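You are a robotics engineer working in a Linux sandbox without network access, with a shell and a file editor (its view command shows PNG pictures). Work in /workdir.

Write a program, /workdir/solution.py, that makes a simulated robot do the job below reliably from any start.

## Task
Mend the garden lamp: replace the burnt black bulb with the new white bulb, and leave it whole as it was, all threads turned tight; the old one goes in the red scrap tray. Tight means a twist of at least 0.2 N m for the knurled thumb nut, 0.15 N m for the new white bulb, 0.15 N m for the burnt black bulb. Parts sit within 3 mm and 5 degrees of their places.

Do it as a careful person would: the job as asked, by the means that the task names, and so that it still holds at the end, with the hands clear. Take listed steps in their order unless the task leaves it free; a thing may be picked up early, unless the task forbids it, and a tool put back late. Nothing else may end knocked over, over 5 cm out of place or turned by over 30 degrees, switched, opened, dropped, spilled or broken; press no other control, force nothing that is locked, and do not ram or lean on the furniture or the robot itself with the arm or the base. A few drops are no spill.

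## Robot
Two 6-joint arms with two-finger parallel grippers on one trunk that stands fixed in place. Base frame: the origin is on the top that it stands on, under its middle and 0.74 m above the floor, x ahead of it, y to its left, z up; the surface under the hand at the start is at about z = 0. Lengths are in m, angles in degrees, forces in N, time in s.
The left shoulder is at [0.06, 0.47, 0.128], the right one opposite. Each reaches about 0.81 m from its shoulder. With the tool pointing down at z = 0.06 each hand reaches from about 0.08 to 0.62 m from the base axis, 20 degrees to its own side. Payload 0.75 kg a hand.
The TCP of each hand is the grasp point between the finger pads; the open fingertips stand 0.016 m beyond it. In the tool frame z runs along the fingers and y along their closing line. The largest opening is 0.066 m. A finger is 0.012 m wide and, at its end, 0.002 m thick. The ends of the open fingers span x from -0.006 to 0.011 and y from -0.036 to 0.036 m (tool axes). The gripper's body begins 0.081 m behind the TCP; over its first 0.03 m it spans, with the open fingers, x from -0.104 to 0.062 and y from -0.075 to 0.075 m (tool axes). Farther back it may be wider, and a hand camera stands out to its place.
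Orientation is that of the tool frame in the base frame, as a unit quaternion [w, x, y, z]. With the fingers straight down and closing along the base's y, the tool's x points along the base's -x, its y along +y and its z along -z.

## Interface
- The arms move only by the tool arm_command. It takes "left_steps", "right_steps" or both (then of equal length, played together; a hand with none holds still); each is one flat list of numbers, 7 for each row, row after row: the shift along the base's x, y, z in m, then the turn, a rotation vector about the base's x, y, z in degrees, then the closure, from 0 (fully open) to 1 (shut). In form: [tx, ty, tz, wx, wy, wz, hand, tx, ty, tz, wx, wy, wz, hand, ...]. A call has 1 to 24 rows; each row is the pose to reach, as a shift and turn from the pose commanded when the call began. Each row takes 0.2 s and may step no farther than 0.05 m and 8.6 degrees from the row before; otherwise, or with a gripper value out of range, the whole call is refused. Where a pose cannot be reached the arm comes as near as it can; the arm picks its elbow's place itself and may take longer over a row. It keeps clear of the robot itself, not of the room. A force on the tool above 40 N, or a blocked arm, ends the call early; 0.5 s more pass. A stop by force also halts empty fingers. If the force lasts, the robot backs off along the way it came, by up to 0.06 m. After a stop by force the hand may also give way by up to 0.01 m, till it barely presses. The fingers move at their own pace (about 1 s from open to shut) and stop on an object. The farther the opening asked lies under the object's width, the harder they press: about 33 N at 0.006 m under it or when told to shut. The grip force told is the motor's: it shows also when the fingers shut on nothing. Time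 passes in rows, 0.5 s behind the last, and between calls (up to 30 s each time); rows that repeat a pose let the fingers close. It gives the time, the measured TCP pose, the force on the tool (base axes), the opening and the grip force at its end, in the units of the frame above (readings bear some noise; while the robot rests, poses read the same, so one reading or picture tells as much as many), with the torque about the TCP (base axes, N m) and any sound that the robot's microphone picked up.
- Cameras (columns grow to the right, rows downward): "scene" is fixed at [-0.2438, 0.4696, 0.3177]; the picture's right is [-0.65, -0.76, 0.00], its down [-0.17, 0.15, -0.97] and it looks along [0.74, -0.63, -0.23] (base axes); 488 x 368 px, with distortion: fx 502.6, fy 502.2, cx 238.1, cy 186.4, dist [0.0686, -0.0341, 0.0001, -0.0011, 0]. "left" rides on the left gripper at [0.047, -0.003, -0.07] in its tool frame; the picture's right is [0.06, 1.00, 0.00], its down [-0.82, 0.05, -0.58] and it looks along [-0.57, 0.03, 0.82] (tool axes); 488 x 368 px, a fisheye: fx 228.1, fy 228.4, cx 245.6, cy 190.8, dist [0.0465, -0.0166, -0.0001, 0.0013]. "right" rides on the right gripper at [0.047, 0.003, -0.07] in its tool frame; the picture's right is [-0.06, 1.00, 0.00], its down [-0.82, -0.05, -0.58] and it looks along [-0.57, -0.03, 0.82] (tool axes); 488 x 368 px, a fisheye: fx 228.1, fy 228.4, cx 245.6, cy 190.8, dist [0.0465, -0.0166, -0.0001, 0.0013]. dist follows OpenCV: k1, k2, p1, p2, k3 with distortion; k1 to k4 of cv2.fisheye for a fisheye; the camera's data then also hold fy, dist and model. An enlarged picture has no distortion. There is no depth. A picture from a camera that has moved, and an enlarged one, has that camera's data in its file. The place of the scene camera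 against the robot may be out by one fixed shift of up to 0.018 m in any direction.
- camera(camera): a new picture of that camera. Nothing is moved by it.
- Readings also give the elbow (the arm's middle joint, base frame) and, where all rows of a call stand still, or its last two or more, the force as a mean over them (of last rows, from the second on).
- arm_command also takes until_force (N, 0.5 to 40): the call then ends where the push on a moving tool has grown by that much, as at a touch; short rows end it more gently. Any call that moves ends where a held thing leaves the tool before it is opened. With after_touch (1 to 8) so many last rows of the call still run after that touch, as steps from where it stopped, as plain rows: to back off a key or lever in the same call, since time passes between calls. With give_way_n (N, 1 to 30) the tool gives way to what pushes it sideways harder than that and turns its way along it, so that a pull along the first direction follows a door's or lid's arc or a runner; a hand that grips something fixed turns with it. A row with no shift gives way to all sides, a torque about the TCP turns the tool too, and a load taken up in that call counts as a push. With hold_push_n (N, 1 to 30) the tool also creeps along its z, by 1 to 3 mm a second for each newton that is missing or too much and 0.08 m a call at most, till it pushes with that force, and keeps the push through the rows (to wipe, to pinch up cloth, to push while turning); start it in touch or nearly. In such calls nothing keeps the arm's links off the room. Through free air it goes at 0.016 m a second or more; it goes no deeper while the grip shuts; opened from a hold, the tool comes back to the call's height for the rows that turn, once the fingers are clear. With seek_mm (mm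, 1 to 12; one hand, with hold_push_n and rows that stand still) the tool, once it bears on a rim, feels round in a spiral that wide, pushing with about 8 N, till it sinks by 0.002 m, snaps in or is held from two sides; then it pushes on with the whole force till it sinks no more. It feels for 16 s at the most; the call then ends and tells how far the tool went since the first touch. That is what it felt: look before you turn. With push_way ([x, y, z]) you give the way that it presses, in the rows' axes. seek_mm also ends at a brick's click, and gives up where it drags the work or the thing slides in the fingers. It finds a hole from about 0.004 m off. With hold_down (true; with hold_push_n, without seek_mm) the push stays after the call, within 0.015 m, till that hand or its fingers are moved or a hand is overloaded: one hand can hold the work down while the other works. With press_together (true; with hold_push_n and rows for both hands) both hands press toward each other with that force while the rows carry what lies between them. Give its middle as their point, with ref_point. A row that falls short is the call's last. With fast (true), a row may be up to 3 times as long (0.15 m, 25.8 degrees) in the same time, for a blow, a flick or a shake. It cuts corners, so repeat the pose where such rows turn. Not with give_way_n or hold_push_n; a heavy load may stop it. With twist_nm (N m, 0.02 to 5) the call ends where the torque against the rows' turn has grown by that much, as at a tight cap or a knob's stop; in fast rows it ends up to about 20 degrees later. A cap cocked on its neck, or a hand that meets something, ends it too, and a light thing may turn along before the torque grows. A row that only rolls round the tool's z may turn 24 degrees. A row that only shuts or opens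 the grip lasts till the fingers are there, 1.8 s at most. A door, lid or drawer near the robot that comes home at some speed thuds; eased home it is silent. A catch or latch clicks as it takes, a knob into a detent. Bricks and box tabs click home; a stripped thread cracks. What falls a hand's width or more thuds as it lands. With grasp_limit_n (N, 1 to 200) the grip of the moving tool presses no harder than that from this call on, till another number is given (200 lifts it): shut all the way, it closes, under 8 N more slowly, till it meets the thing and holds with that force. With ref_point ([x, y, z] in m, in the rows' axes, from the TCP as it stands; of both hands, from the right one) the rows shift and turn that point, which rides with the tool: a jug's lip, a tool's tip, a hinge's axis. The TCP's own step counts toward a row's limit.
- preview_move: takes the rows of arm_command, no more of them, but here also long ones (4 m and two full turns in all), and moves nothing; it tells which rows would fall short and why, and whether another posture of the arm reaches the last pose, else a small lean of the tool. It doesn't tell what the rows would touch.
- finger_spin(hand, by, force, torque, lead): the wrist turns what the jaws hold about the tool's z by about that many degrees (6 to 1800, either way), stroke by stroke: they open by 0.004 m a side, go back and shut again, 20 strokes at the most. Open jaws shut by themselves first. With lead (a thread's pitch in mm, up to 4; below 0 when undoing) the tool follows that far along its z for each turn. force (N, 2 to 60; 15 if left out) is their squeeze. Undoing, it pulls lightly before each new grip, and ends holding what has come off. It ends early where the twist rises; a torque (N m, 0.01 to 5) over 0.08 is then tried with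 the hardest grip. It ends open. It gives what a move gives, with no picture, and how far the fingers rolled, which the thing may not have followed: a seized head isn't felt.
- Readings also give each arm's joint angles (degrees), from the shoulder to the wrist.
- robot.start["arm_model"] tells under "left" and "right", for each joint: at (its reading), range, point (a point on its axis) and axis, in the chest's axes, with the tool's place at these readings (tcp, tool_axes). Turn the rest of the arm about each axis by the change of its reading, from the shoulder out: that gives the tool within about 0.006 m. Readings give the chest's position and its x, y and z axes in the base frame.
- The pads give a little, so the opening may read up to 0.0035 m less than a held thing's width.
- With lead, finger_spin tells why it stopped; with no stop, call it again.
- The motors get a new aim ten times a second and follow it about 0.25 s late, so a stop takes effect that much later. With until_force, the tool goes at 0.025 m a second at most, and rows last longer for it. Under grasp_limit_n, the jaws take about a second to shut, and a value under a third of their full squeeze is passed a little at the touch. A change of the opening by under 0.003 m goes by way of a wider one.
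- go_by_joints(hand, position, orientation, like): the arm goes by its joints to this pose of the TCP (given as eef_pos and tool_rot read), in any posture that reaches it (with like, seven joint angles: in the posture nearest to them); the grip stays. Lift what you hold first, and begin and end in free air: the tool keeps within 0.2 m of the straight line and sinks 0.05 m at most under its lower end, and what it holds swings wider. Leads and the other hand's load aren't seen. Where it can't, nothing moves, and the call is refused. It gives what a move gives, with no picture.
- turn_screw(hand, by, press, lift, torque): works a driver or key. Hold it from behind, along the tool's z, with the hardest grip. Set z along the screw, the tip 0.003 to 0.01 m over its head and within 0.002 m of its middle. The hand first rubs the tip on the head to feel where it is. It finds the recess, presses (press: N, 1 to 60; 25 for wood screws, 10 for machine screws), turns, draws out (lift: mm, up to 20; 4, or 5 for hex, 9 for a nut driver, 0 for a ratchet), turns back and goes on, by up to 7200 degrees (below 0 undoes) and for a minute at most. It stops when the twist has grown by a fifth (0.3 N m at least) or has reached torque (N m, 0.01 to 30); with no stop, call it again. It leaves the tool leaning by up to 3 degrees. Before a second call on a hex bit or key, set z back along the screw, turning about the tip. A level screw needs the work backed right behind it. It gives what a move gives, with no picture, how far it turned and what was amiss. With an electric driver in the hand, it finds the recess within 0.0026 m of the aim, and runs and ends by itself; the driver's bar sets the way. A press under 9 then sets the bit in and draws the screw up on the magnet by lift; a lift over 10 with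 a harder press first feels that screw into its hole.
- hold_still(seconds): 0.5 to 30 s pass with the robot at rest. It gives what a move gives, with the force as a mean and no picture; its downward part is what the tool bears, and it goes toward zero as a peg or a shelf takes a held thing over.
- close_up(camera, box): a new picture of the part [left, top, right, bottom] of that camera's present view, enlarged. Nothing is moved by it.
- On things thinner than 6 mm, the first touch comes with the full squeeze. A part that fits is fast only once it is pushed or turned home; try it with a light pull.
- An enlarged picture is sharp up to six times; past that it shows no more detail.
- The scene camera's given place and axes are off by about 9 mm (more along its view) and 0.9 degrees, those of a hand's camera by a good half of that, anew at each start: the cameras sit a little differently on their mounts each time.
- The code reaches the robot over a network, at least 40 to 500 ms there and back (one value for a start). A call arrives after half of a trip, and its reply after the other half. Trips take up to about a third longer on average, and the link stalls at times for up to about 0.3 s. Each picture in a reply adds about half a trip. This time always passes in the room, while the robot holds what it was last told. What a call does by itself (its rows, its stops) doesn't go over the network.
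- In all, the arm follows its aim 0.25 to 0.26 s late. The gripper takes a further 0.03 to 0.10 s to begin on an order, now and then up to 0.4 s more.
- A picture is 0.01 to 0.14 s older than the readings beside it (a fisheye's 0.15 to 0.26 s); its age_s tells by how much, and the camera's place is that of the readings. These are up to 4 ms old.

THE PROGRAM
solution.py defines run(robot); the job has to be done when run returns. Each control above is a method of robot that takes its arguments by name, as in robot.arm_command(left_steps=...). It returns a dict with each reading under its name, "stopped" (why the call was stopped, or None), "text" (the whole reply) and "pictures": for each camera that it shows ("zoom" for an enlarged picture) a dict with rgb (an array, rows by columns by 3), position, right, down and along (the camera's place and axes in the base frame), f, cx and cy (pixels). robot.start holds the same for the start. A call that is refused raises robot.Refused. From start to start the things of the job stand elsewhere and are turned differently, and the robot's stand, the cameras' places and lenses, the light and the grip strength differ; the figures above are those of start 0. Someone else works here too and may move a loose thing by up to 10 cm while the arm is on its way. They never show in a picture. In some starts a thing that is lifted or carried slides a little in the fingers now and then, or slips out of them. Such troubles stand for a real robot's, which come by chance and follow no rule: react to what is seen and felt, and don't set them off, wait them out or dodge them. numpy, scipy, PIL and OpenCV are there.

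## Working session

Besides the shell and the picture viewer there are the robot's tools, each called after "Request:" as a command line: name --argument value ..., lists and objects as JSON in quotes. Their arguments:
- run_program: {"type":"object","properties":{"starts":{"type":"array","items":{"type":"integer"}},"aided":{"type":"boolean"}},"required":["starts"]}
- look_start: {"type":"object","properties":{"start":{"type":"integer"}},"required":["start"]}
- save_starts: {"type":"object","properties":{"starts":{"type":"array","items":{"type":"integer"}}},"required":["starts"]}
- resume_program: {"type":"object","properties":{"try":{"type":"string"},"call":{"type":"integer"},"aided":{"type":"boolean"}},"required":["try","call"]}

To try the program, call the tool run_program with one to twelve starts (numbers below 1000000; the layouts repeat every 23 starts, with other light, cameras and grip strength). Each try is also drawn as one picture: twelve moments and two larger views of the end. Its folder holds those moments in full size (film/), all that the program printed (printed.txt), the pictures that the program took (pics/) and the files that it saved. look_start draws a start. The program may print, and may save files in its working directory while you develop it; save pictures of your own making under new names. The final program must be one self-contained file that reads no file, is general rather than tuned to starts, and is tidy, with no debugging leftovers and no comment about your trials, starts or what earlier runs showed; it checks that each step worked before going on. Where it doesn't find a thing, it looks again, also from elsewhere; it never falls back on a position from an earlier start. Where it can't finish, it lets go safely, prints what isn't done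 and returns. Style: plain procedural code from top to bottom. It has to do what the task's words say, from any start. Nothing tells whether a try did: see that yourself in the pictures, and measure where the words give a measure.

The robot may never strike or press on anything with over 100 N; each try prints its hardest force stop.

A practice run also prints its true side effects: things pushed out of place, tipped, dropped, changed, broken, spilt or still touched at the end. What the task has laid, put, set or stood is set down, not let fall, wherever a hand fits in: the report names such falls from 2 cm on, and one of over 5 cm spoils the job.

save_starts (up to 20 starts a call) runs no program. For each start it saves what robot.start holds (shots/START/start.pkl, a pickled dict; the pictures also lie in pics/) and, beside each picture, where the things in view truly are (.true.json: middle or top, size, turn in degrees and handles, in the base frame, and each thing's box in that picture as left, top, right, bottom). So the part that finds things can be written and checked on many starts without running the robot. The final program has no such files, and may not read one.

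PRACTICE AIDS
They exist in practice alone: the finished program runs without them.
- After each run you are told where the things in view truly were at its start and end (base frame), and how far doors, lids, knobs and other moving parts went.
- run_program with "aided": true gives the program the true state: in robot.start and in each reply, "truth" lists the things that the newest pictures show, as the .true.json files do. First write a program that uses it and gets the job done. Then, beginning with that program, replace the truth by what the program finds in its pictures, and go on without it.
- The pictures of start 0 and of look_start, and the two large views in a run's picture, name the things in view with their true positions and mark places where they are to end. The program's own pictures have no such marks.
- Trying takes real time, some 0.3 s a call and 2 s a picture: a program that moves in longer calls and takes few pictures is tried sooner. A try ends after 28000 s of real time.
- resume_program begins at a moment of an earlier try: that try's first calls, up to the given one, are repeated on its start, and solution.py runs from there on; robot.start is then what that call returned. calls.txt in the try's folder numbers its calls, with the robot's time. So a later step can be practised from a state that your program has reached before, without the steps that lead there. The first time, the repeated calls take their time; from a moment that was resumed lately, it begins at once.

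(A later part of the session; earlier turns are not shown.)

Request:
run_program --starts '[1,2,3,4,5,6]' --aided true

```text
start 1: the program ran to its end; ended at 521 s after 305 calls; force stops 0; side effects: none; picture: runs/027_start1/film.png
truly, at the start (base frame, m): cast lamp body middle [0.238, -0.014, 0.024], turned -114.0 degrees; lamp glass middle [0.232, -0.012, 0.064], turned -114.0 degrees; wire lamp guard middle [0.232, -0.012, 0.078], turned -114.0 degrees; new white bulb middle [0.405, -0.007, 0.038], turned -73.0 degrees; knurled thumb nut middle [0.259, 0.048, 0.04], turned -114.0 degrees; knurled thumb nut middle [0.205, -0.072, 0.04], turned -114.0 degrees; burnt black bulb middle [0.232, -0.012, 0.059], turned -114.0 degrees; red scrap tray top [0.32, -0.32, 0.004], turned -90.0 degrees; bulb block middle [0.33, 0.195, 0.014], turned -90.0 degrees; leaflet middle [0.579, 0.054, 0.133], turned -83.0 degrees; red scrap tray middle [0.32, -0.32, 0.015], turned -90.0 degrees; blue cartridge fuse middle [0.38, 0.372, 0.03], turned -90.0 degrees; green cartridge fuse middle [0.38, 0.413, 0.03], turned -90.0 degrees; porcelain screw cap middle [0.293, 0.443, 0.019], turned -90.0 degrees; grey cartridge fuse middle [0.38, 0.454, 0.03], turned -90.0 degrees; fuse rack middle [0.38, 0.454, 0.015], turned -90.0 degrees
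truly, at the end (base frame, m): cast lamp body middle [0.238, -0.014, 0.024], turned -114.0 degrees; lamp glass middle [0.232, -0.012, 0.064], turned -114.0 degrees; wire lamp guard middle [0.232, -0.012, 0.078], turned -114.0 degrees; new white bulb middle [0.405, -0.007, 0.038], turned -73.0 degrees; knurled thumb nut middle [0.258, 0.048, 0.04], turned -114.0 degrees; knurled thumb nut middle [0.204, -0.072, 0.04], turned 148.0 degrees; burnt black bulb middle [0.231, -0.012, 0.059], turned -114.0 degrees; red scrap tray top [0.32, -0.32, 0.004], turned -90.0 degrees; porcelain screw cap middle [0.293, 0.443, 0.019], turned -90.0 degrees; porcelain screw cap middle [0.225, 0.477, 0.019], turned -90.0 degrees; porcelain screw cap middle [0.293, 0.511, 0.019], turned -90.0 degrees; grey cartridge fuse middle [0.38, 0.454, 0.03], turned -90.0 degrees; green cartridge fuse middle [0.38, 0.413, 0.03], turned -90.0 degrees; porcelain screw cap middle [0.225, 0.545, 0.019], turned -90.0 degrees; yellow cartridge fuse middle [0.38, 0.495, 0.03], turned -90.0 degrees; blue cartridge fuse middle [0.38, 0.372, 0.03], turned -90.0 degrees
== saved survey call 45 t 76.0 real 128
nut b right [-19.  28.] [-0.6  0.4 -1.7]
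  curve 0:0.01 7:-0.10 15:-0.08 23:-0.03 31:-0.04 38:-0.03 46:0.00 sq 32.3 then (46, 41) F [0.9, 0.8, 3.0]
  curve 47:-0.03 55:-0.02 63:-0.02 71:-0.00 78:-0.04 87:-0.00 94:-0.03 sq 28.4 then (96, 41) F [0.1, -1.0, 2.3]
  variant A turn 174 of 188 t 5.7 real 15.1
  variant B turn 105 of 188 t 8.4 real 22.8
C refused row 1 steps farther than a row can; nothing moved
D refused row 1 steps farther than a row can; nothing moved
  variant E turn 93 of 188 t 4.1 real 10.5
   unscrew nut b 0.0038 [-0.2 -0.7 -3.3] 0.0332 #100 t163
   unscrew nut b -0.0005 [-1.5  0.3 -9.5] 0.0332 #113 t217
   risen 0.0 0.0061 #140 t262
== saved up call 142 t 264.6 real 489
   put_on nut b True [ 0.6 -0.4 27.5] [ 0.  -0.4  0.1] #145 t267
   put_on nut b True [-1.4  0.3  6.5] [ 0.1  0.1 -0.2] #151 t275
   put_on nut b True [-2.3 -1.   6. ] [-0.2  0.5  0.2] #156 t282
   put_on nut b True [-0.9 -0.5  6.3] [ 0.2  0.1 -0.3] #162 t289
   put_on nut b True [-0.3  0.3  0.8] [ 0.2 -0.2 -0.2] #167 t295
on (-82, 46)
== saved on call 168 t 297.3 real 547
  run 173 (105, 46)  run 167 (-62, 46)  run 167 (131, 45)  run 168 (-37, 45)  run 173 (150, 44)  run 170 (-20, 44)  run 172 (168, 43)  run 171 (-3, 43)  run 172 (-175, 42)  run 169 (16, 42)  run 169 (-153, 41)  run 143 (64, 41)  run 160 (-96, 40)  run 29 (-125, 40)0.034049012499993606 [-2.4 -0.  -1. ]
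== saved stalled call 240 t 443.9 real 847
[ 0.2  1.1 -0.2]
  curve -125:-0.01 -130:0.22 -138:0.22 -141:0.17 -142:0.22 -148:0.25 -155:0.27 sq 30.6 then (-155, 40) F [1.7, 2.8, 4.8]
  curve -155:-0.05 -155:0.13 -155:0.29 -161:0.30 -168:0.44 -175:0.36 178:0.47 sq 30.5 then (178, 40) F [0.6, 4.0, 5.7]
  curve 178:-0.04 178:0.06 177:0.40 171:0.46 163:0.50 156:0.57 150:0.62 sq 31.2 then (150, 40) F [-0.3, -0.4, 5.2]
  curve 150:-0.02 150:-0.21 152:-0.37 160:-0.47 168:-0.42 176:-0.34 -177:-0.33 sq 31.1 then (-176, 40) F [-3.0, -2.8, 1.6]
  curve -176:0.07 -176:-0.21 -175:-0.30 -167:-0.28 -160:-0.27 -152:-0.32 -144:-0.19 sq 30.4 then (-143, 40) F [-1.8, -3.4, 1.9]
  curve -143:0.02 -137:-0.22 -129:-0.29 -121:-0.21 -114:-0.25 -106:-0.13 -98:-0.18 sq 33.1 then (-98, 40) F [-1.5, -0.5, 0.4]
== saved end call 303 t 520.8 real 1029

start 2: the program crashed; ended at 162 s after 101 calls; force stops 0; side effects: gl nut is still touched; picture: runs/027_start2/film.png
truly, at the start (base frame, m): cast lamp body middle [0.234, -0.081, 0.024], turned -84.0 degrees; lamp glass middle [0.228, -0.082, 0.064], turned -84.0 degrees; wire lamp guard middle [0.228, -0.082, 0.078], turned -84.0 degrees; new white bulb middle [0.362, -0.05, 0.038], turned -39.0 degrees; knurled thumb nut middle [0.221, -0.017, 0.04], turned -84.0 degrees; knurled thumb nut middle [0.234, -0.148, 0.04], turned -84.0 degrees; burnt black bulb middle [0.228, -0.082, 0.059], turned -84.0 degrees; red scrap tray top [0.32, -0.32, 0.004], turned -90.0 degrees; red scrap tray middle [0.32, -0.32, 0.015], turned -90.0 degrees; bulb block middle [0.33, 0.195, 0.014], turned -90.0 degrees; leaflet middle [0.552, -0.102, 0.133], turned -83.0 degrees; blue cartridge fuse middle [0.38, 0.372, 0.03], turned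 -90.0 degrees
truly, at the end (base frame, m): cast lamp body middle [0.219, -0.088, 0.024], turned -85.0 degrees; lamp glass middle [0.212, -0.089, 0.064], turned -85.0 degrees; wire lamp guard middle [0.213, -0.09, 0.078], turned -85.0 degrees; new white bulb middle [0.362, -0.05, 0.038], turned -39.0 degrees; knurled thumb nut middle [0.206, -0.024, 0.04], turned -111.0 degrees; knurled thumb nut middle [0.219, -0.155, 0.04], turned -84.0 degrees; burnt black bulb middle [0.212, -0.09, 0.059], turned -85.0 degrees; red scrap tray top [0.32, -0.32, 0.004], turned -90.0 degrees; bulb block middle [0.33, 0.195, 0.014], turned -90.0 degrees; red scrap tray middle [0.32, -0.32, 0.015], turned -90.0 degrees; leaflet middle [0.552, -0.102, 0.133], turned -83.0 degrees; grey wash tub middle [0.195, -0.805, 0.023], turned -90.0 degrees
 shoulder); short by 0.001 m and 21.0 degrees) 
   #89 arm_command: left hand out of reach, approached as far as the arm can: row 1 (row 1: joint 6 at its end (1 is at the shoulder); short by 0.001 m and 23.0 degrees) 
  curve -26:0.01 -26:-0.00 -26:0.02 -26:0.00 -26:0.01 -26:0.01 -26:0.01 sq 0.1 then (-26, 40) F [-2.1, 5.8, 0.8]
   #91 arm_command: left hand out of reach, approached as far as the arm can: row 1 (row 1: joint 6 at its end (1 is at the shoulder); short by 0.001 m and 23.0 degrees) 
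A refused row 1 steps farther than a row can; nothing moved
   #92 arm_command: left hand out of reach, approached as far as the arm can: row 1 (row 1: joint 6 at its end (1 is at the shoulder); short by 0.001 m and 23.0 degrees) 
B refused row 1 steps farther than a row can; nothing moved
   #93 arm_command: left hand out of reach, approached as far as the arm can: row 1 (row 1: joint 6 at its end (1 is at the shoulder); short by 0.001 m and 23.0 degrees) 
C refused row 1 steps farther than a row can; nothing moved
   #94 arm_command: left hand out of reach, approached as far as the arm can: row 1 (row 1: joint 6 at its end (1 is at the shoulder); short by 0.001 m and 23.0 degrees) 
D refused row 1 steps farther than a row can; nothing moved
   #95 arm_command: left hand out of reach, approached as far as the arm can: row 1 (row 1: joint 6 at its end (1 is at the shoulder); short by 0.001 m and 23.0 degrees) 
E refused row 1 steps farther than a row can; nothing moved
   #96 arm_command: left hand out of reach, approached as far as the arm can: row 1 (row 1: joint 6 at its end (1 is at the shoulder); short by 0.001 m and 23.0 degrees) 
Traceback (most recent call last):
  File "solution.py", line 1560, in run
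    unscrew(job,n); arm=pick(job,n)
    ~~~~~~~^^^^^^^
  File "solution.py", line 1359, in unscrew
    arm = reach_for(job, name, lambda: turning_grip(job, name))
  File "solution.py", line 1232, in reach_for
    travel(job, arm, reachable(arm, at_height(aim(), max(HIGH, aim(over + 0.015)[2, 3]))))
    ~~~~~~^^^^^^^^^^^^^^^^^^^^^^^^^^^^^^^^^^^^^^^^^^^^^^^^^^^^^^^^^^^^^^^^^^^^^^^^^^^^^^^^
  File "solution.py", line 909, in travel
    raise Trouble('the %s arm finds no clear way' % arm['hand'])
<run_path>.Trouble: the left arm finds no clear way

start 3: the program ran to its end; ended at 525 s after 307 calls; force stops 0; side effects: none; picture: runs/027_start3/film.png
truly, at the start (base frame, m): cast lamp body middle [0.264, -0.105, 0.024], turned -162.0 degrees; lamp glass middle [0.261, -0.099, 0.064], turned -162.0 degrees; wire lamp guard middle [0.261, -0.099, 0.078], turned -162.0 degrees; new white bulb middle [0.251, 0.077, 0.038], turned 99.0 degrees; knurled thumb nut middle [0.324, -0.078, 0.04], turned -162.0 degrees; knurled thumb nut middle [0.198, -0.12, 0.04], turned -162.0 degrees; burnt black bulb middle [0.261, -0.099, 0.059], turned -162.0 degrees; red scrap tray top [0.32, -0.37, 0.004], turned -90.0 degrees; red scrap tray middle [0.32, -0.37, 0.015], turned -90.0 degrees; bulb block middle [0.33, 0.145, 0.014], turned -90.0 degrees; leaflet middle [0.53, -0.2, 0.133], turned -86.0 degrees; blue cartridge fuse middle [0.38, 0.322, 0.03], turned -90.0 degrees; green cartridge fuse middle [0.38, 0.363, 0.03], turned -90.0 degrees; porcelain screw cap middle [0.293, 0.393, 0.019], turned -90.0 degrees; grey cartridge fuse middle [0.38, 0.404, 0.03], turned -90.0 degrees
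truly, at the end (base frame, m): cast lamp body middle [0.264, -0.108, 0.024], turned -159.0 degrees; lamp glass middle [0.261, -0.102, 0.064], turned -159.0 degrees; wire lamp guard middle [0.261, -0.102, 0.078], turned -159.0 degrees; new white bulb middle [0.251, 0.077, 0.038], turned 99.0 degrees; knurled thumb nut middle [0.322, -0.078, 0.04], turned -158.0 degrees; knurled thumb nut middle [0.199, -0.126, 0.04], turned -80.0 degrees; burnt black bulb middle [0.261, -0.102, 0.059], turned -159.0 degrees; red scrap tray top [0.32, -0.37, 0.004], turned -90.0 degrees; porcelain screw cap middle [0.293, 0.461, 0.019], turned -90.0 degrees; porcelain screw cap middle [0.225, 0.427, 0.019], turned -90.0 degrees; porcelain screw cap middle [0.293, 0.393, 0.019], turned -90.0 degrees; porcelain screw cap middle [0.225, 0.495, 0.019], turned -90.0 degrees; yellow cartridge fuse middle [0.38, 0.445, 0.03], turned -90.0 degrees; grey cartridge fuse middle [0.38, 0.404, 0.03], turned -90.0 degrees; red cartridge fuse middle [0.38, 0.486, 0.03], turned -90.0 degrees; green cartridge fuse middle [0.38, 0.363, 0.03], turned -90.0 degrees
== saved survey call 50 t 84.0 real 135
nut b right [26. 73.] [-0.7  0.7 -1.7]
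  curve 0:0.13 7:-0.09 15:-0.08 22:-0.12 30:-0.12 38:-0.08 46:-0.11 sq 32.3 then (46, 41) F [0.2, 0.7, 2.6]
  curve 46:0.01 53:-0.09 61:-0.07 69:0.00 77:-0.14 85:-0.06 93:-0.09 sq 28.2 then (93, 41) F [-2.7, -3.7, 2.3]
  variant A turn 167 of 188 t 5.7 real 13.5
  variant B turn 112 of 188 t 9.1 real 26.2
C refused row 1 steps farther than a row can; nothing moved
D refused row 1 steps farther than a row can; nothing moved
  variant E turn 85 of 188 t 4.0 real 10.0
   unscrew nut b 0.0041 [-0.8  0.6 -2.4] 0.0328 #104 t170
   unscrew nut b 0.0002 [-1.1 -0.6 -7.5] 0.0332 #118 t226
   risen 0.0002 0.0096 #139 t265
== saved up call 141 t 267.1 real 501
   put_on nut b True [ 0.8  1.7 25.8] [-0.2  0.1 -1. ] #144 t270
   put_on nut b True [0.1 0.1 9. ] [-0.3  0.1  0.2] #149 t276
   put_on nut b True [-0.4  0.   0.1] [-0.1 -0.   0.4] #157 t286
on (106, 46)
== saved on call 158 t 287.8 real 543
  run 120 (-14, 46)  run 161 (-175, 46)  run 164 (21, 45)  run 163 (-142, 45)  run 135 (83, 44)  run 162 (-79, 44)  run 143 (138, 44)  run 160 (-22, 43)  run 138 (-160, 43)  run 172 (28, 42)  run 168 (-140, 42)  run 167 (53, 41)  run 166 (-113, 41)  run 159 (88, 40)0.033530120721360385 [-1.1  0.4  1.4]
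== saved stalled call 230 t 435.1 real 847
[-1.2  0.4  1.6]
  curve 88:0.01 82:0.20 75:0.21 70:0.18 67:0.27 60:0.26 53:0.30 sq 30.3 then (53, 40) F [0.0, 1.1, -0.1]
  curve 53:-0.02 47:0.31 40:0.28 40:0.14 40:0.27 33:0.29 26:0.30 sq 30.3 then (26, 40) F [-0.7, -2.4, -0.2]
  curve 26:0.02 26:0.18 26:0.30 19:0.32 12:0.39 5:0.35 -1:0.39 sq 30.1 then (-2, 40) F [0.7, 0.2, 0.6]
  curve -2:0.03 -2:0.09 -2:0.44 -8:0.44 -12:0.50 -13:0.37 -14:0.33 sq 30.3 then (-14, 40) F [-1.7, -0.2, 1.2]
  curve -14:0.06 -14:0.29 -14:0.24 -14:0.23 -15:0.46 -16:0.39 -17:0.34 sq 31.0 then (-17, 40) F [-1.2, -0.2, 0.4]
  curve -17:-0.04 -17:-0.37 -16:-0.26 -16:-0.23 -12:-0.41 -5:-0.41 3:-0.37 sq 30.9 then (4, 40) F [-0.4, 3.0, 3.7]
  curve 4:0.03 4:-0.17 4:-0.32 11:-0.34 19:-0.33 27:-0.37 34:-0.34 sq 30.3 then (35, 40) F [-0.8, 0.7, 3.3]
  curve 35:0.05 40:-0.29 47:-0.29 55:-0.21 63:-0.25 71:-0.17 79:-0.24 sq 31.7 then (79, 40) F [-1.9, -3.2, -0.8]
== saved end call 305 t 524.6 real 1072

start 4: the program crashed; ended at 146 s after 94 calls; force stops 0; side effects: gl nut is still touched; picture: runs/027_start4/film.png
truly, at the start (base frame, m): cast lamp body middle [0.314, -0.093, 0.024], turned -70.0 degrees; lamp glass middle [0.308, -0.096, 0.064], turned -70.0 degrees; wire lamp guard middle [0.308, -0.096, 0.078], turned -70.0 degrees; new white bulb middle [0.487, 0.094, 0.038], turned 47.0 degrees; knurled thumb nut middle [0.286, -0.034, 0.04], turned -70.0 degrees; knurled thumb nut middle [0.331, -0.158, 0.04], turned -70.0 degrees; burnt black bulb middle [0.308, -0.096, 0.059], turned -70.0 degrees; red scrap tray top [0.32, -0.32, 0.004], turned -90.0 degrees; bulb block middle [0.33, 0.195, 0.014], turned -90.0 degrees; red scrap tray middle [0.32, -0.32,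 0.015], turned -90.0 degrees; leaflet middle [0.59, -0.169, 0.133], turned -93.0 degrees; blue cartridge fuse middle [0.38, 0.372, 0.03], turned -90.0 degrees; green cartridge fuse middle [0.38, 0.413, 0.03], turned -90.0 degrees
truly, at the end (base frame, m): cast lamp body middle [0.294, -0.103, 0.024], turned -83.0 degrees; lamp glass middle [0.287, -0.104, 0.064], turned -83.0 degrees; wire lamp guard middle [0.288, -0.104, 0.078], turned -83.0 degrees; new white bulb middle [0.487, 0.094, 0.038], turned 47.0 degrees; knurled thumb nut middle [0.28, -0.039, 0.04], turned -109.0 degrees; knurled thumb nut middle [0.297, -0.17, 0.04], turned -83.0 degrees; burnt black bulb middle [0.288, -0.104, 0.059], turned -83.0 degrees; red scrap tray top [0.32, -0.32, 0.004], turned -90.0 degrees; bulb block middle [0.33, 0.195, 0.014], turned -90.0 degrees; red scrap tray middle [0.32, -0.32, 0.015], turned -90.0 degrees; leaflet middle [0.59, -0.169, 0.133], turned -93.0 degrees; grey wash tub middle [0.195, -0.805, 0.023], turned -90.0 degrees
oulder); short by 0.001 m and 22.0 degrees) 
   #82 arm_command: left hand out of reach, approached as far as the arm can: row 1 (row 1: joint 6 at its end (1 is at the shoulder); short by 0.001 m and 21.0 degrees) 
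  curve -26:-0.02 -26:-0.05 -26:0.03 -26:0.03 -26:0.01 -26:-0.04 -26:-0.03 sq 0.1 then (-26, 40) F [-1.0, 4.0, 1.3]
   #84 arm_command: left hand out of reach, approached as far as the arm can: row 1 (row 1: joint 6 at its end (1 is at the shoulder); short by 0.001 m and 22.0 degrees) 
A refused row 1 steps farther than a row can; nothing moved
   #85 arm_command: left hand out of reach, approached as far as the arm can: row 1 (row 1: joint 6 at its end (1 is at the shoulder); short by 0.001 m and 22.0 degrees) 
B refused row 1 steps farther than a row can; nothing moved
   #86 arm_command: left hand out of reach, approached as far as the arm can: row 1 (row 1: joint 6 at its end (1 is at the shoulder); short by 0.001 m and 22.0 degrees) 
C refused row 1 steps farther than a row can; nothing moved
   #87 arm_command: left hand out of reach, approached as far as the arm can: row 1 (row 1: joint 6 at its end (1 is at the shoulder); short by 0.001 m and 22.0 degrees) 
D refused row 1 steps farther than a row can; nothing moved
   #88 arm_command: left hand out of reach, approached as far as the arm can: row 1 (row 1: joint 6 at its end (1 is at the shoulder); short by 0.001 m and 22.0 degrees) 
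E refused row 1 steps farther than a row can; nothing moved
   #89 arm_command: left hand out of reach, approached as far as the arm can: row 1 (row 1: joint 6 at its end (1 is at the shoulder); short by 0.001 m and 22.0 degrees) 
Traceback (most recent call last):
  File "solution.py", line 1560, in run
    unscrew(job,n); arm=pick(job,n)
    ~~~~~~~^^^^^^^
  File "solution.py", line 1359, in unscrew
    arm = reach_for(job, name, lambda: turning_grip(job, name))
  File "solution.py", line 1232, in reach_for
    travel(job, arm, reachable(arm, at_height(aim(), max(HIGH, aim(over + 0.015)[2, 3]))))
    ~~~~~~^^^^^^^^^^^^^^^^^^^^^^^^^^^^^^^^^^^^^^^^^^^^^^^^^^^^^^^^^^^^^^^^^^^^^^^^^^^^^^^^
  File "solution.py", line 909, in travel
    raise Trouble('the %s arm finds no clear way' % arm['hand'])
<run_path>.Trouble: the left arm finds no clear way

start 5: the program crashed; ended at 136 s after 93 calls; force stops 0; side effects: gl nut is still touched; picture: runs/027_start5/film.png
truly, at the start (base frame, m): cast lamp body middle [0.314, -0.004, 0.024], turned -82.0 degrees; lamp glass middle [0.307, -0.005, 0.064], turned -82.0 degrees; wire lamp guard middle [0.307, -0.005, 0.078], turned -82.0 degrees; new white bulb middle [0.258, 0.205, 0.038], turned 78.0 degrees; knurled thumb nut middle [0.298, 0.06, 0.04], turned -82.0 degrees; knurled thumb nut middle [0.317, -0.071, 0.04], turned -82.0 degrees; burnt black bulb middle [0.307, -0.005, 0.059], turned -82.0 degrees; red scrap tray top [0.32, -0.32, 0.004], turned -90.0 degrees; red scrap tray middle [0.32, -0.32, 0.015], turned -90.0 degrees; bulb block middle [0.313, 0.22, 0.014], turned -111.0 degrees; blue cartridge fuse middle [0.38, 0.372, 0.03], turned -90.0 degrees; leaflet middle [0.622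, -0.083, 0.133], turned -87.0 degrees; green cartridge fuse middle [0.38, 0.413, 0.03], turned -90.0 degrees; porcelain screw cap middle [0.293, 0.443, 0.019], turned -90.0 degrees; grey cartridge fuse middle [0.38, 0.454, 0.03], turned -90.0 degrees; fuse rack middle [0.38, 0.454, 0.015], turned -90.0 degrees
truly, at the end (base frame, m): cast lamp body middle [0.279, -0.01, 0.024], turned -93.0 degrees; lamp glass middle [0.272, -0.01, 0.064], turned -93.0 degrees; wire lamp guard middle [0.273, -0.011, 0.078], turned -93.0 degrees; new white bulb middle [0.258, 0.205, 0.038], turned 78.0 degrees; knurled thumb nut middle [0.276, 0.055, 0.04], turned -122.0 degrees; knurled thumb nut middle [0.269, -0.076, 0.04], turned -91.0 degrees; burnt black bulb middle [0.272, -0.011, 0.059], turned -93.0 degrees; red scrap tray top [0.32, -0.32, 0.004], turned -90.0 degrees; bulb block middle [0.313, 0.22, 0.014], turned -111.0 degrees; red scrap tray middle [0.32, -0.32, 0.015], turned -90.0 degrees; blue cartridge fuse middle [0.38, 0.372, 0.03], turned -90.0 degrees; leaflet middle [0.622, -0.083, 0.133], turned -87.0 degrees; green cartridge fuse middle [0.38, 0.413, 0.03], turned -90.0 degrees; porcelain screw cap middle [0.293, 0.443, 0.019], turned -90.0 degrees; grey cartridge fuse middle [0.38, 0.454, 0.03], turned -90.0 degrees; fuse rack middle [0.38, 0.454, 0.015], turned -90.0 degrees
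 shoulder); short by 0.001 m and 23.0 degrees) 
   #81 arm_command: left hand out of reach, approached as far as the arm can: row 1 (row 1: joint 6 at its end (1 is at the shoulder); short by 0.002 m and 21.0 degrees) 
  curve -29:0.07 -29:0.02 -29:0.04 -29:0.04 -29:0.03 -29:0.07 -29:0.08 sq 0.1 then (-29, 40) F [-4.7, 7.6, -1.1]
   #83 arm_command: left hand out of reach, approached as far as the arm can: row 1 (row 1: joint 6 at its end (1 is at the shoulder); short by 0.001 m and 22.0 degrees) 
A refused row 1 steps farther than a row can; nothing moved
   #84 arm_command: left hand out of reach, approached as far as the arm can: row 1 (row 1: joint 6 at its end (1 is at the shoulder); short by 0.001 m and 22.0 degrees) 
B refused row 1 steps farther than a row can; nothing moved
   #85 arm_command: left hand out of reach, approached as far as the arm can: row 1 (row 1: joint 6 at its end (1 is at the shoulder); short by 0.001 m and 22.0 degrees) 
C refused row 1 steps farther than a row can; nothing moved
   #86 arm_command: left hand out of reach, approached as far as the arm can: row 1 (row 1: joint 6 at its end (1 is at the shoulder); short by 0.001 m and 22.0 degrees) 
D refused row 1 steps farther than a row can; nothing moved
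   #87 arm_command: left hand out of reach, approached as far as the arm can: row 1 (row 1: joint 6 at its end (1 is at the shoulder); short by 0.001 m and 22.0 degrees) 
E refused row 1 steps farther than a row can; nothing moved
   #88 arm_command: left hand out of reach, approached as far as the arm can: row 1 (row 1: joint 6 at its end (1 is at the shoulder); short by 0.001 m and 22.0 degrees) 
Traceback (most recent call last):
  File "solution.py", line 1560, in run
    unscrew(job,n); arm=pick(job,n)
    ~~~~~~~^^^^^^^
  File "solution.py", line 1359, in unscrew
    arm = reach_for(job, name, lambda: turning_grip(job, name))
  File "solution.py", line 1232, in reach_for
    travel(job, arm, reachable(arm, at_height(aim(), max(HIGH, aim(over + 0.015)[2, 3]))))
    ~~~~~~^^^^^^^^^^^^^^^^^^^^^^^^^^^^^^^^^^^^^^^^^^^^^^^^^^^^^^^^^^^^^^^^^^^^^^^^^^^^^^^^
  File "solution.py", line 909, in travel
    raise Trouble('the %s arm finds no clear way' % arm['hand'])
<run_path>.Trouble: the left arm finds no clear way

start 6: the program ran to its end; ended at 495 s after 301 calls; force stops 0; side effects: none; picture: runs/027_start6/film.png
truly, at the start (base frame, m): cast lamp body middle [0.318, -0.13, 0.024], turned -88.0 degrees; lamp glass middle [0.311, -0.131, 0.064], turned -88.0 degrees; wire lamp guard middle [0.311, -0.131, 0.078], turned -88.0 degrees; new white bulb middle [0.458, 0.14, 0.038], turned 96.0 degrees; knurled thumb nut middle [0.309, -0.065, 0.04], turned -88.0 degrees; knurled thumb nut middle [0.313, -0.197, 0.04], turned -88.0 degrees; burnt black bulb middle [0.311, -0.131, 0.059], turned -88.0 degrees; red scrap tray top [0.32, -0.32, 0.004], turned -90.0 degrees; bulb block middle [0.33, 0.195, 0.014], turned -90.0 degrees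; leaflet middle [0.527, -0.152, 0.133], turned -94.0 degrees; red scrap tray middle [0.32, -0.32, 0.015], turned -90.0 degrees; blue cartridge fuse middle [0.38, 0.372, 0.03], turned -90.0 degrees
truly, at the end (base frame, m): cast lamp body middle [0.316, -0.131, 0.024], turned -90.0 degrees; lamp glass middle [0.31, -0.132, 0.064], turned -90.0 degrees; wire lamp guard middle [0.31, -0.132, 0.078], turned -90.0 degrees; new white bulb middle [0.458, 0.14, 0.038], turned 96.0 degrees; knurled thumb nut middle [0.31, -0.066, 0.04], turned -90.0 degrees; knurled thumb nut middle [0.309, -0.198, 0.04], turned 109.0 degrees; burnt black bulb middle [0.31, -0.132, 0.059], turned -90.0 degrees; red scrap tray top [0.32, -0.32, 0.004], turned -90.0 degrees; red scrap tray middle [0.32, -0.32, 0.015], turned -90.0 degrees; porcelain screw cap middle [0.293, 0.443, 0.019], turned -90.0 degrees; porcelain screw cap middle [0.225, 0.477, 0.019], turned -90.0 degrees; porcelain screw cap middle [0.293, 0.511, 0.019], turned -90.0 degrees; grey cartridge fuse middle [0.38, 0.454, 0.03], turned -90.0 degrees; leaflet middle [0.527, -0.152, 0.133], turned -94.0 degrees; green cartridge fuse middle [0.38, 0.413, 0.03], turned -90.0 degrees; yellow cartridge fuse middle [0.38, 0.495, 0.03], turned -90.0 degrees
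== saved survey call 50 t 80.7 real 134
nut a right [-72. -25.] [-0.4 -0.1 -0.2]
  curve 0:0.01 6:-0.13 14:-0.02 22:-0.13 29:-0.12 37:-0.10 45:-0.08 sq 31.9 then (45, 41) F [-0.7, -0.9, 5.9]
  curve 45:0.04 52:-0.08 60:-0.07 68:-0.07 76:-0.05 84:-0.11 91:-0.09 sq 31.6 then (92, 41) F [-1.5, -0.8, 4.0]
  variant A turn 168 of 188 t 5.6 real 13.9
  variant B turn 134 of 188 t 9.1 real 27.0
C refused row 1 steps farther than a row can; nothing moved
D refused row 1 steps farther than a row can; nothing moved
  variant E turn 99 of 188 t 3.9 real 10.9
   unscrew nut a 0.0036 [ 0.8  0.4 -1.3] 0.0328 #105 t164
   unscrew nut a -0.0003 [-0.   0.3 -6.6] 0.0331 #118 t217
   risen 0.0002 0.0078 #136 t249
== saved up call 138 t 251.2 real 472
   put_on nut a True [-0.6 -0.3 27.6] [-0.   0.   0.2] #141 t254
   put_on nut a True [-0.  -1.   9.3] [-0.3 -0.1 -0.1] #146 t260
   put_on nut a True [ 0.3 -0.5  0.5] [ 0.   0.1 -0.3] #152 t266
on (-138, 46)
== saved on call 153 t 268.2 real 507
  run 178 (44, 46)  run 169 (-125, 46)  run 171 (64, 45)  run 171 (-107, 45)  run 170 (83, 44)  run 171 (-88, 44)  run 138 (134, 43)  run 173 (-39, 43)  run 166 (155, 42)  run 172 (-17, 42)  run 168 (175, 41)  run 120 (55, 41)  run 170 (-115, 41)  run 90 (155, 40)0.03337298718995342 [-0.8  0.1  2.4]
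== saved stalled call 224 t 411.3 real 794
[-0.2  0.5  2.5]
  curve 155:-0.04 153:0.33 146:0.36 139:0.40 131:0.43 124:0.41 117:0.43 sq 31.2 then (117, 40) F [-1.3, -2.7, -0.5]
  curve 117:-0.01 117:0.09 117:0.39 111:0.43 105:0.45 98:0.45 96:0.42 sq 31.9 then (96, 40) F [-0.2, -3.2, 5.3]
  curve 96:-0.04 96:0.50 92:0.54 91:0.39 91:0.38 91:0.48 89:0.16 sq 27.3 then (89, 40) F [-2.8, -5.8, 7.7]
  curve 89:0.02 89:0.21 89:0.43 88:0.40 88:0.28 88:0.44 87:0.46 sq 28.1 then (87, 40) F [-3.8, -6.6, 11.0]
  curve 87:-0.01 87:0.13 87:0.30 87:0.44 86:0.19 86:0.39 86:0.58 sq 26.6 then (86, 40) F [-2.6, -6.2, 8.4]
  curve 86:-0.02 86:-0.40 89:-0.38 97:-0.39 104:-0.39 112:-0.35 120:-0.42 sq 31.5 then (120, 40) F [-0.9, -0.4, 0.1]
  curve 120:0.02 120:-0.19 123:-0.41 131:-0.38 139:-0.30 146:-0.24 154:-0.22 sq 30.5 then (155, 40) F [-5.3, -4.5, 0.4]
  curve 155:-0.01 161:-0.17 168:-0.19 176:-0.18 -176:-0.12 -169:-0.13 -161:-0.23 sq 32.2 then (-161, 40) F [-0.7, 0.7, 4.8]
== saved end call 299 t 494.9 real 1003
```

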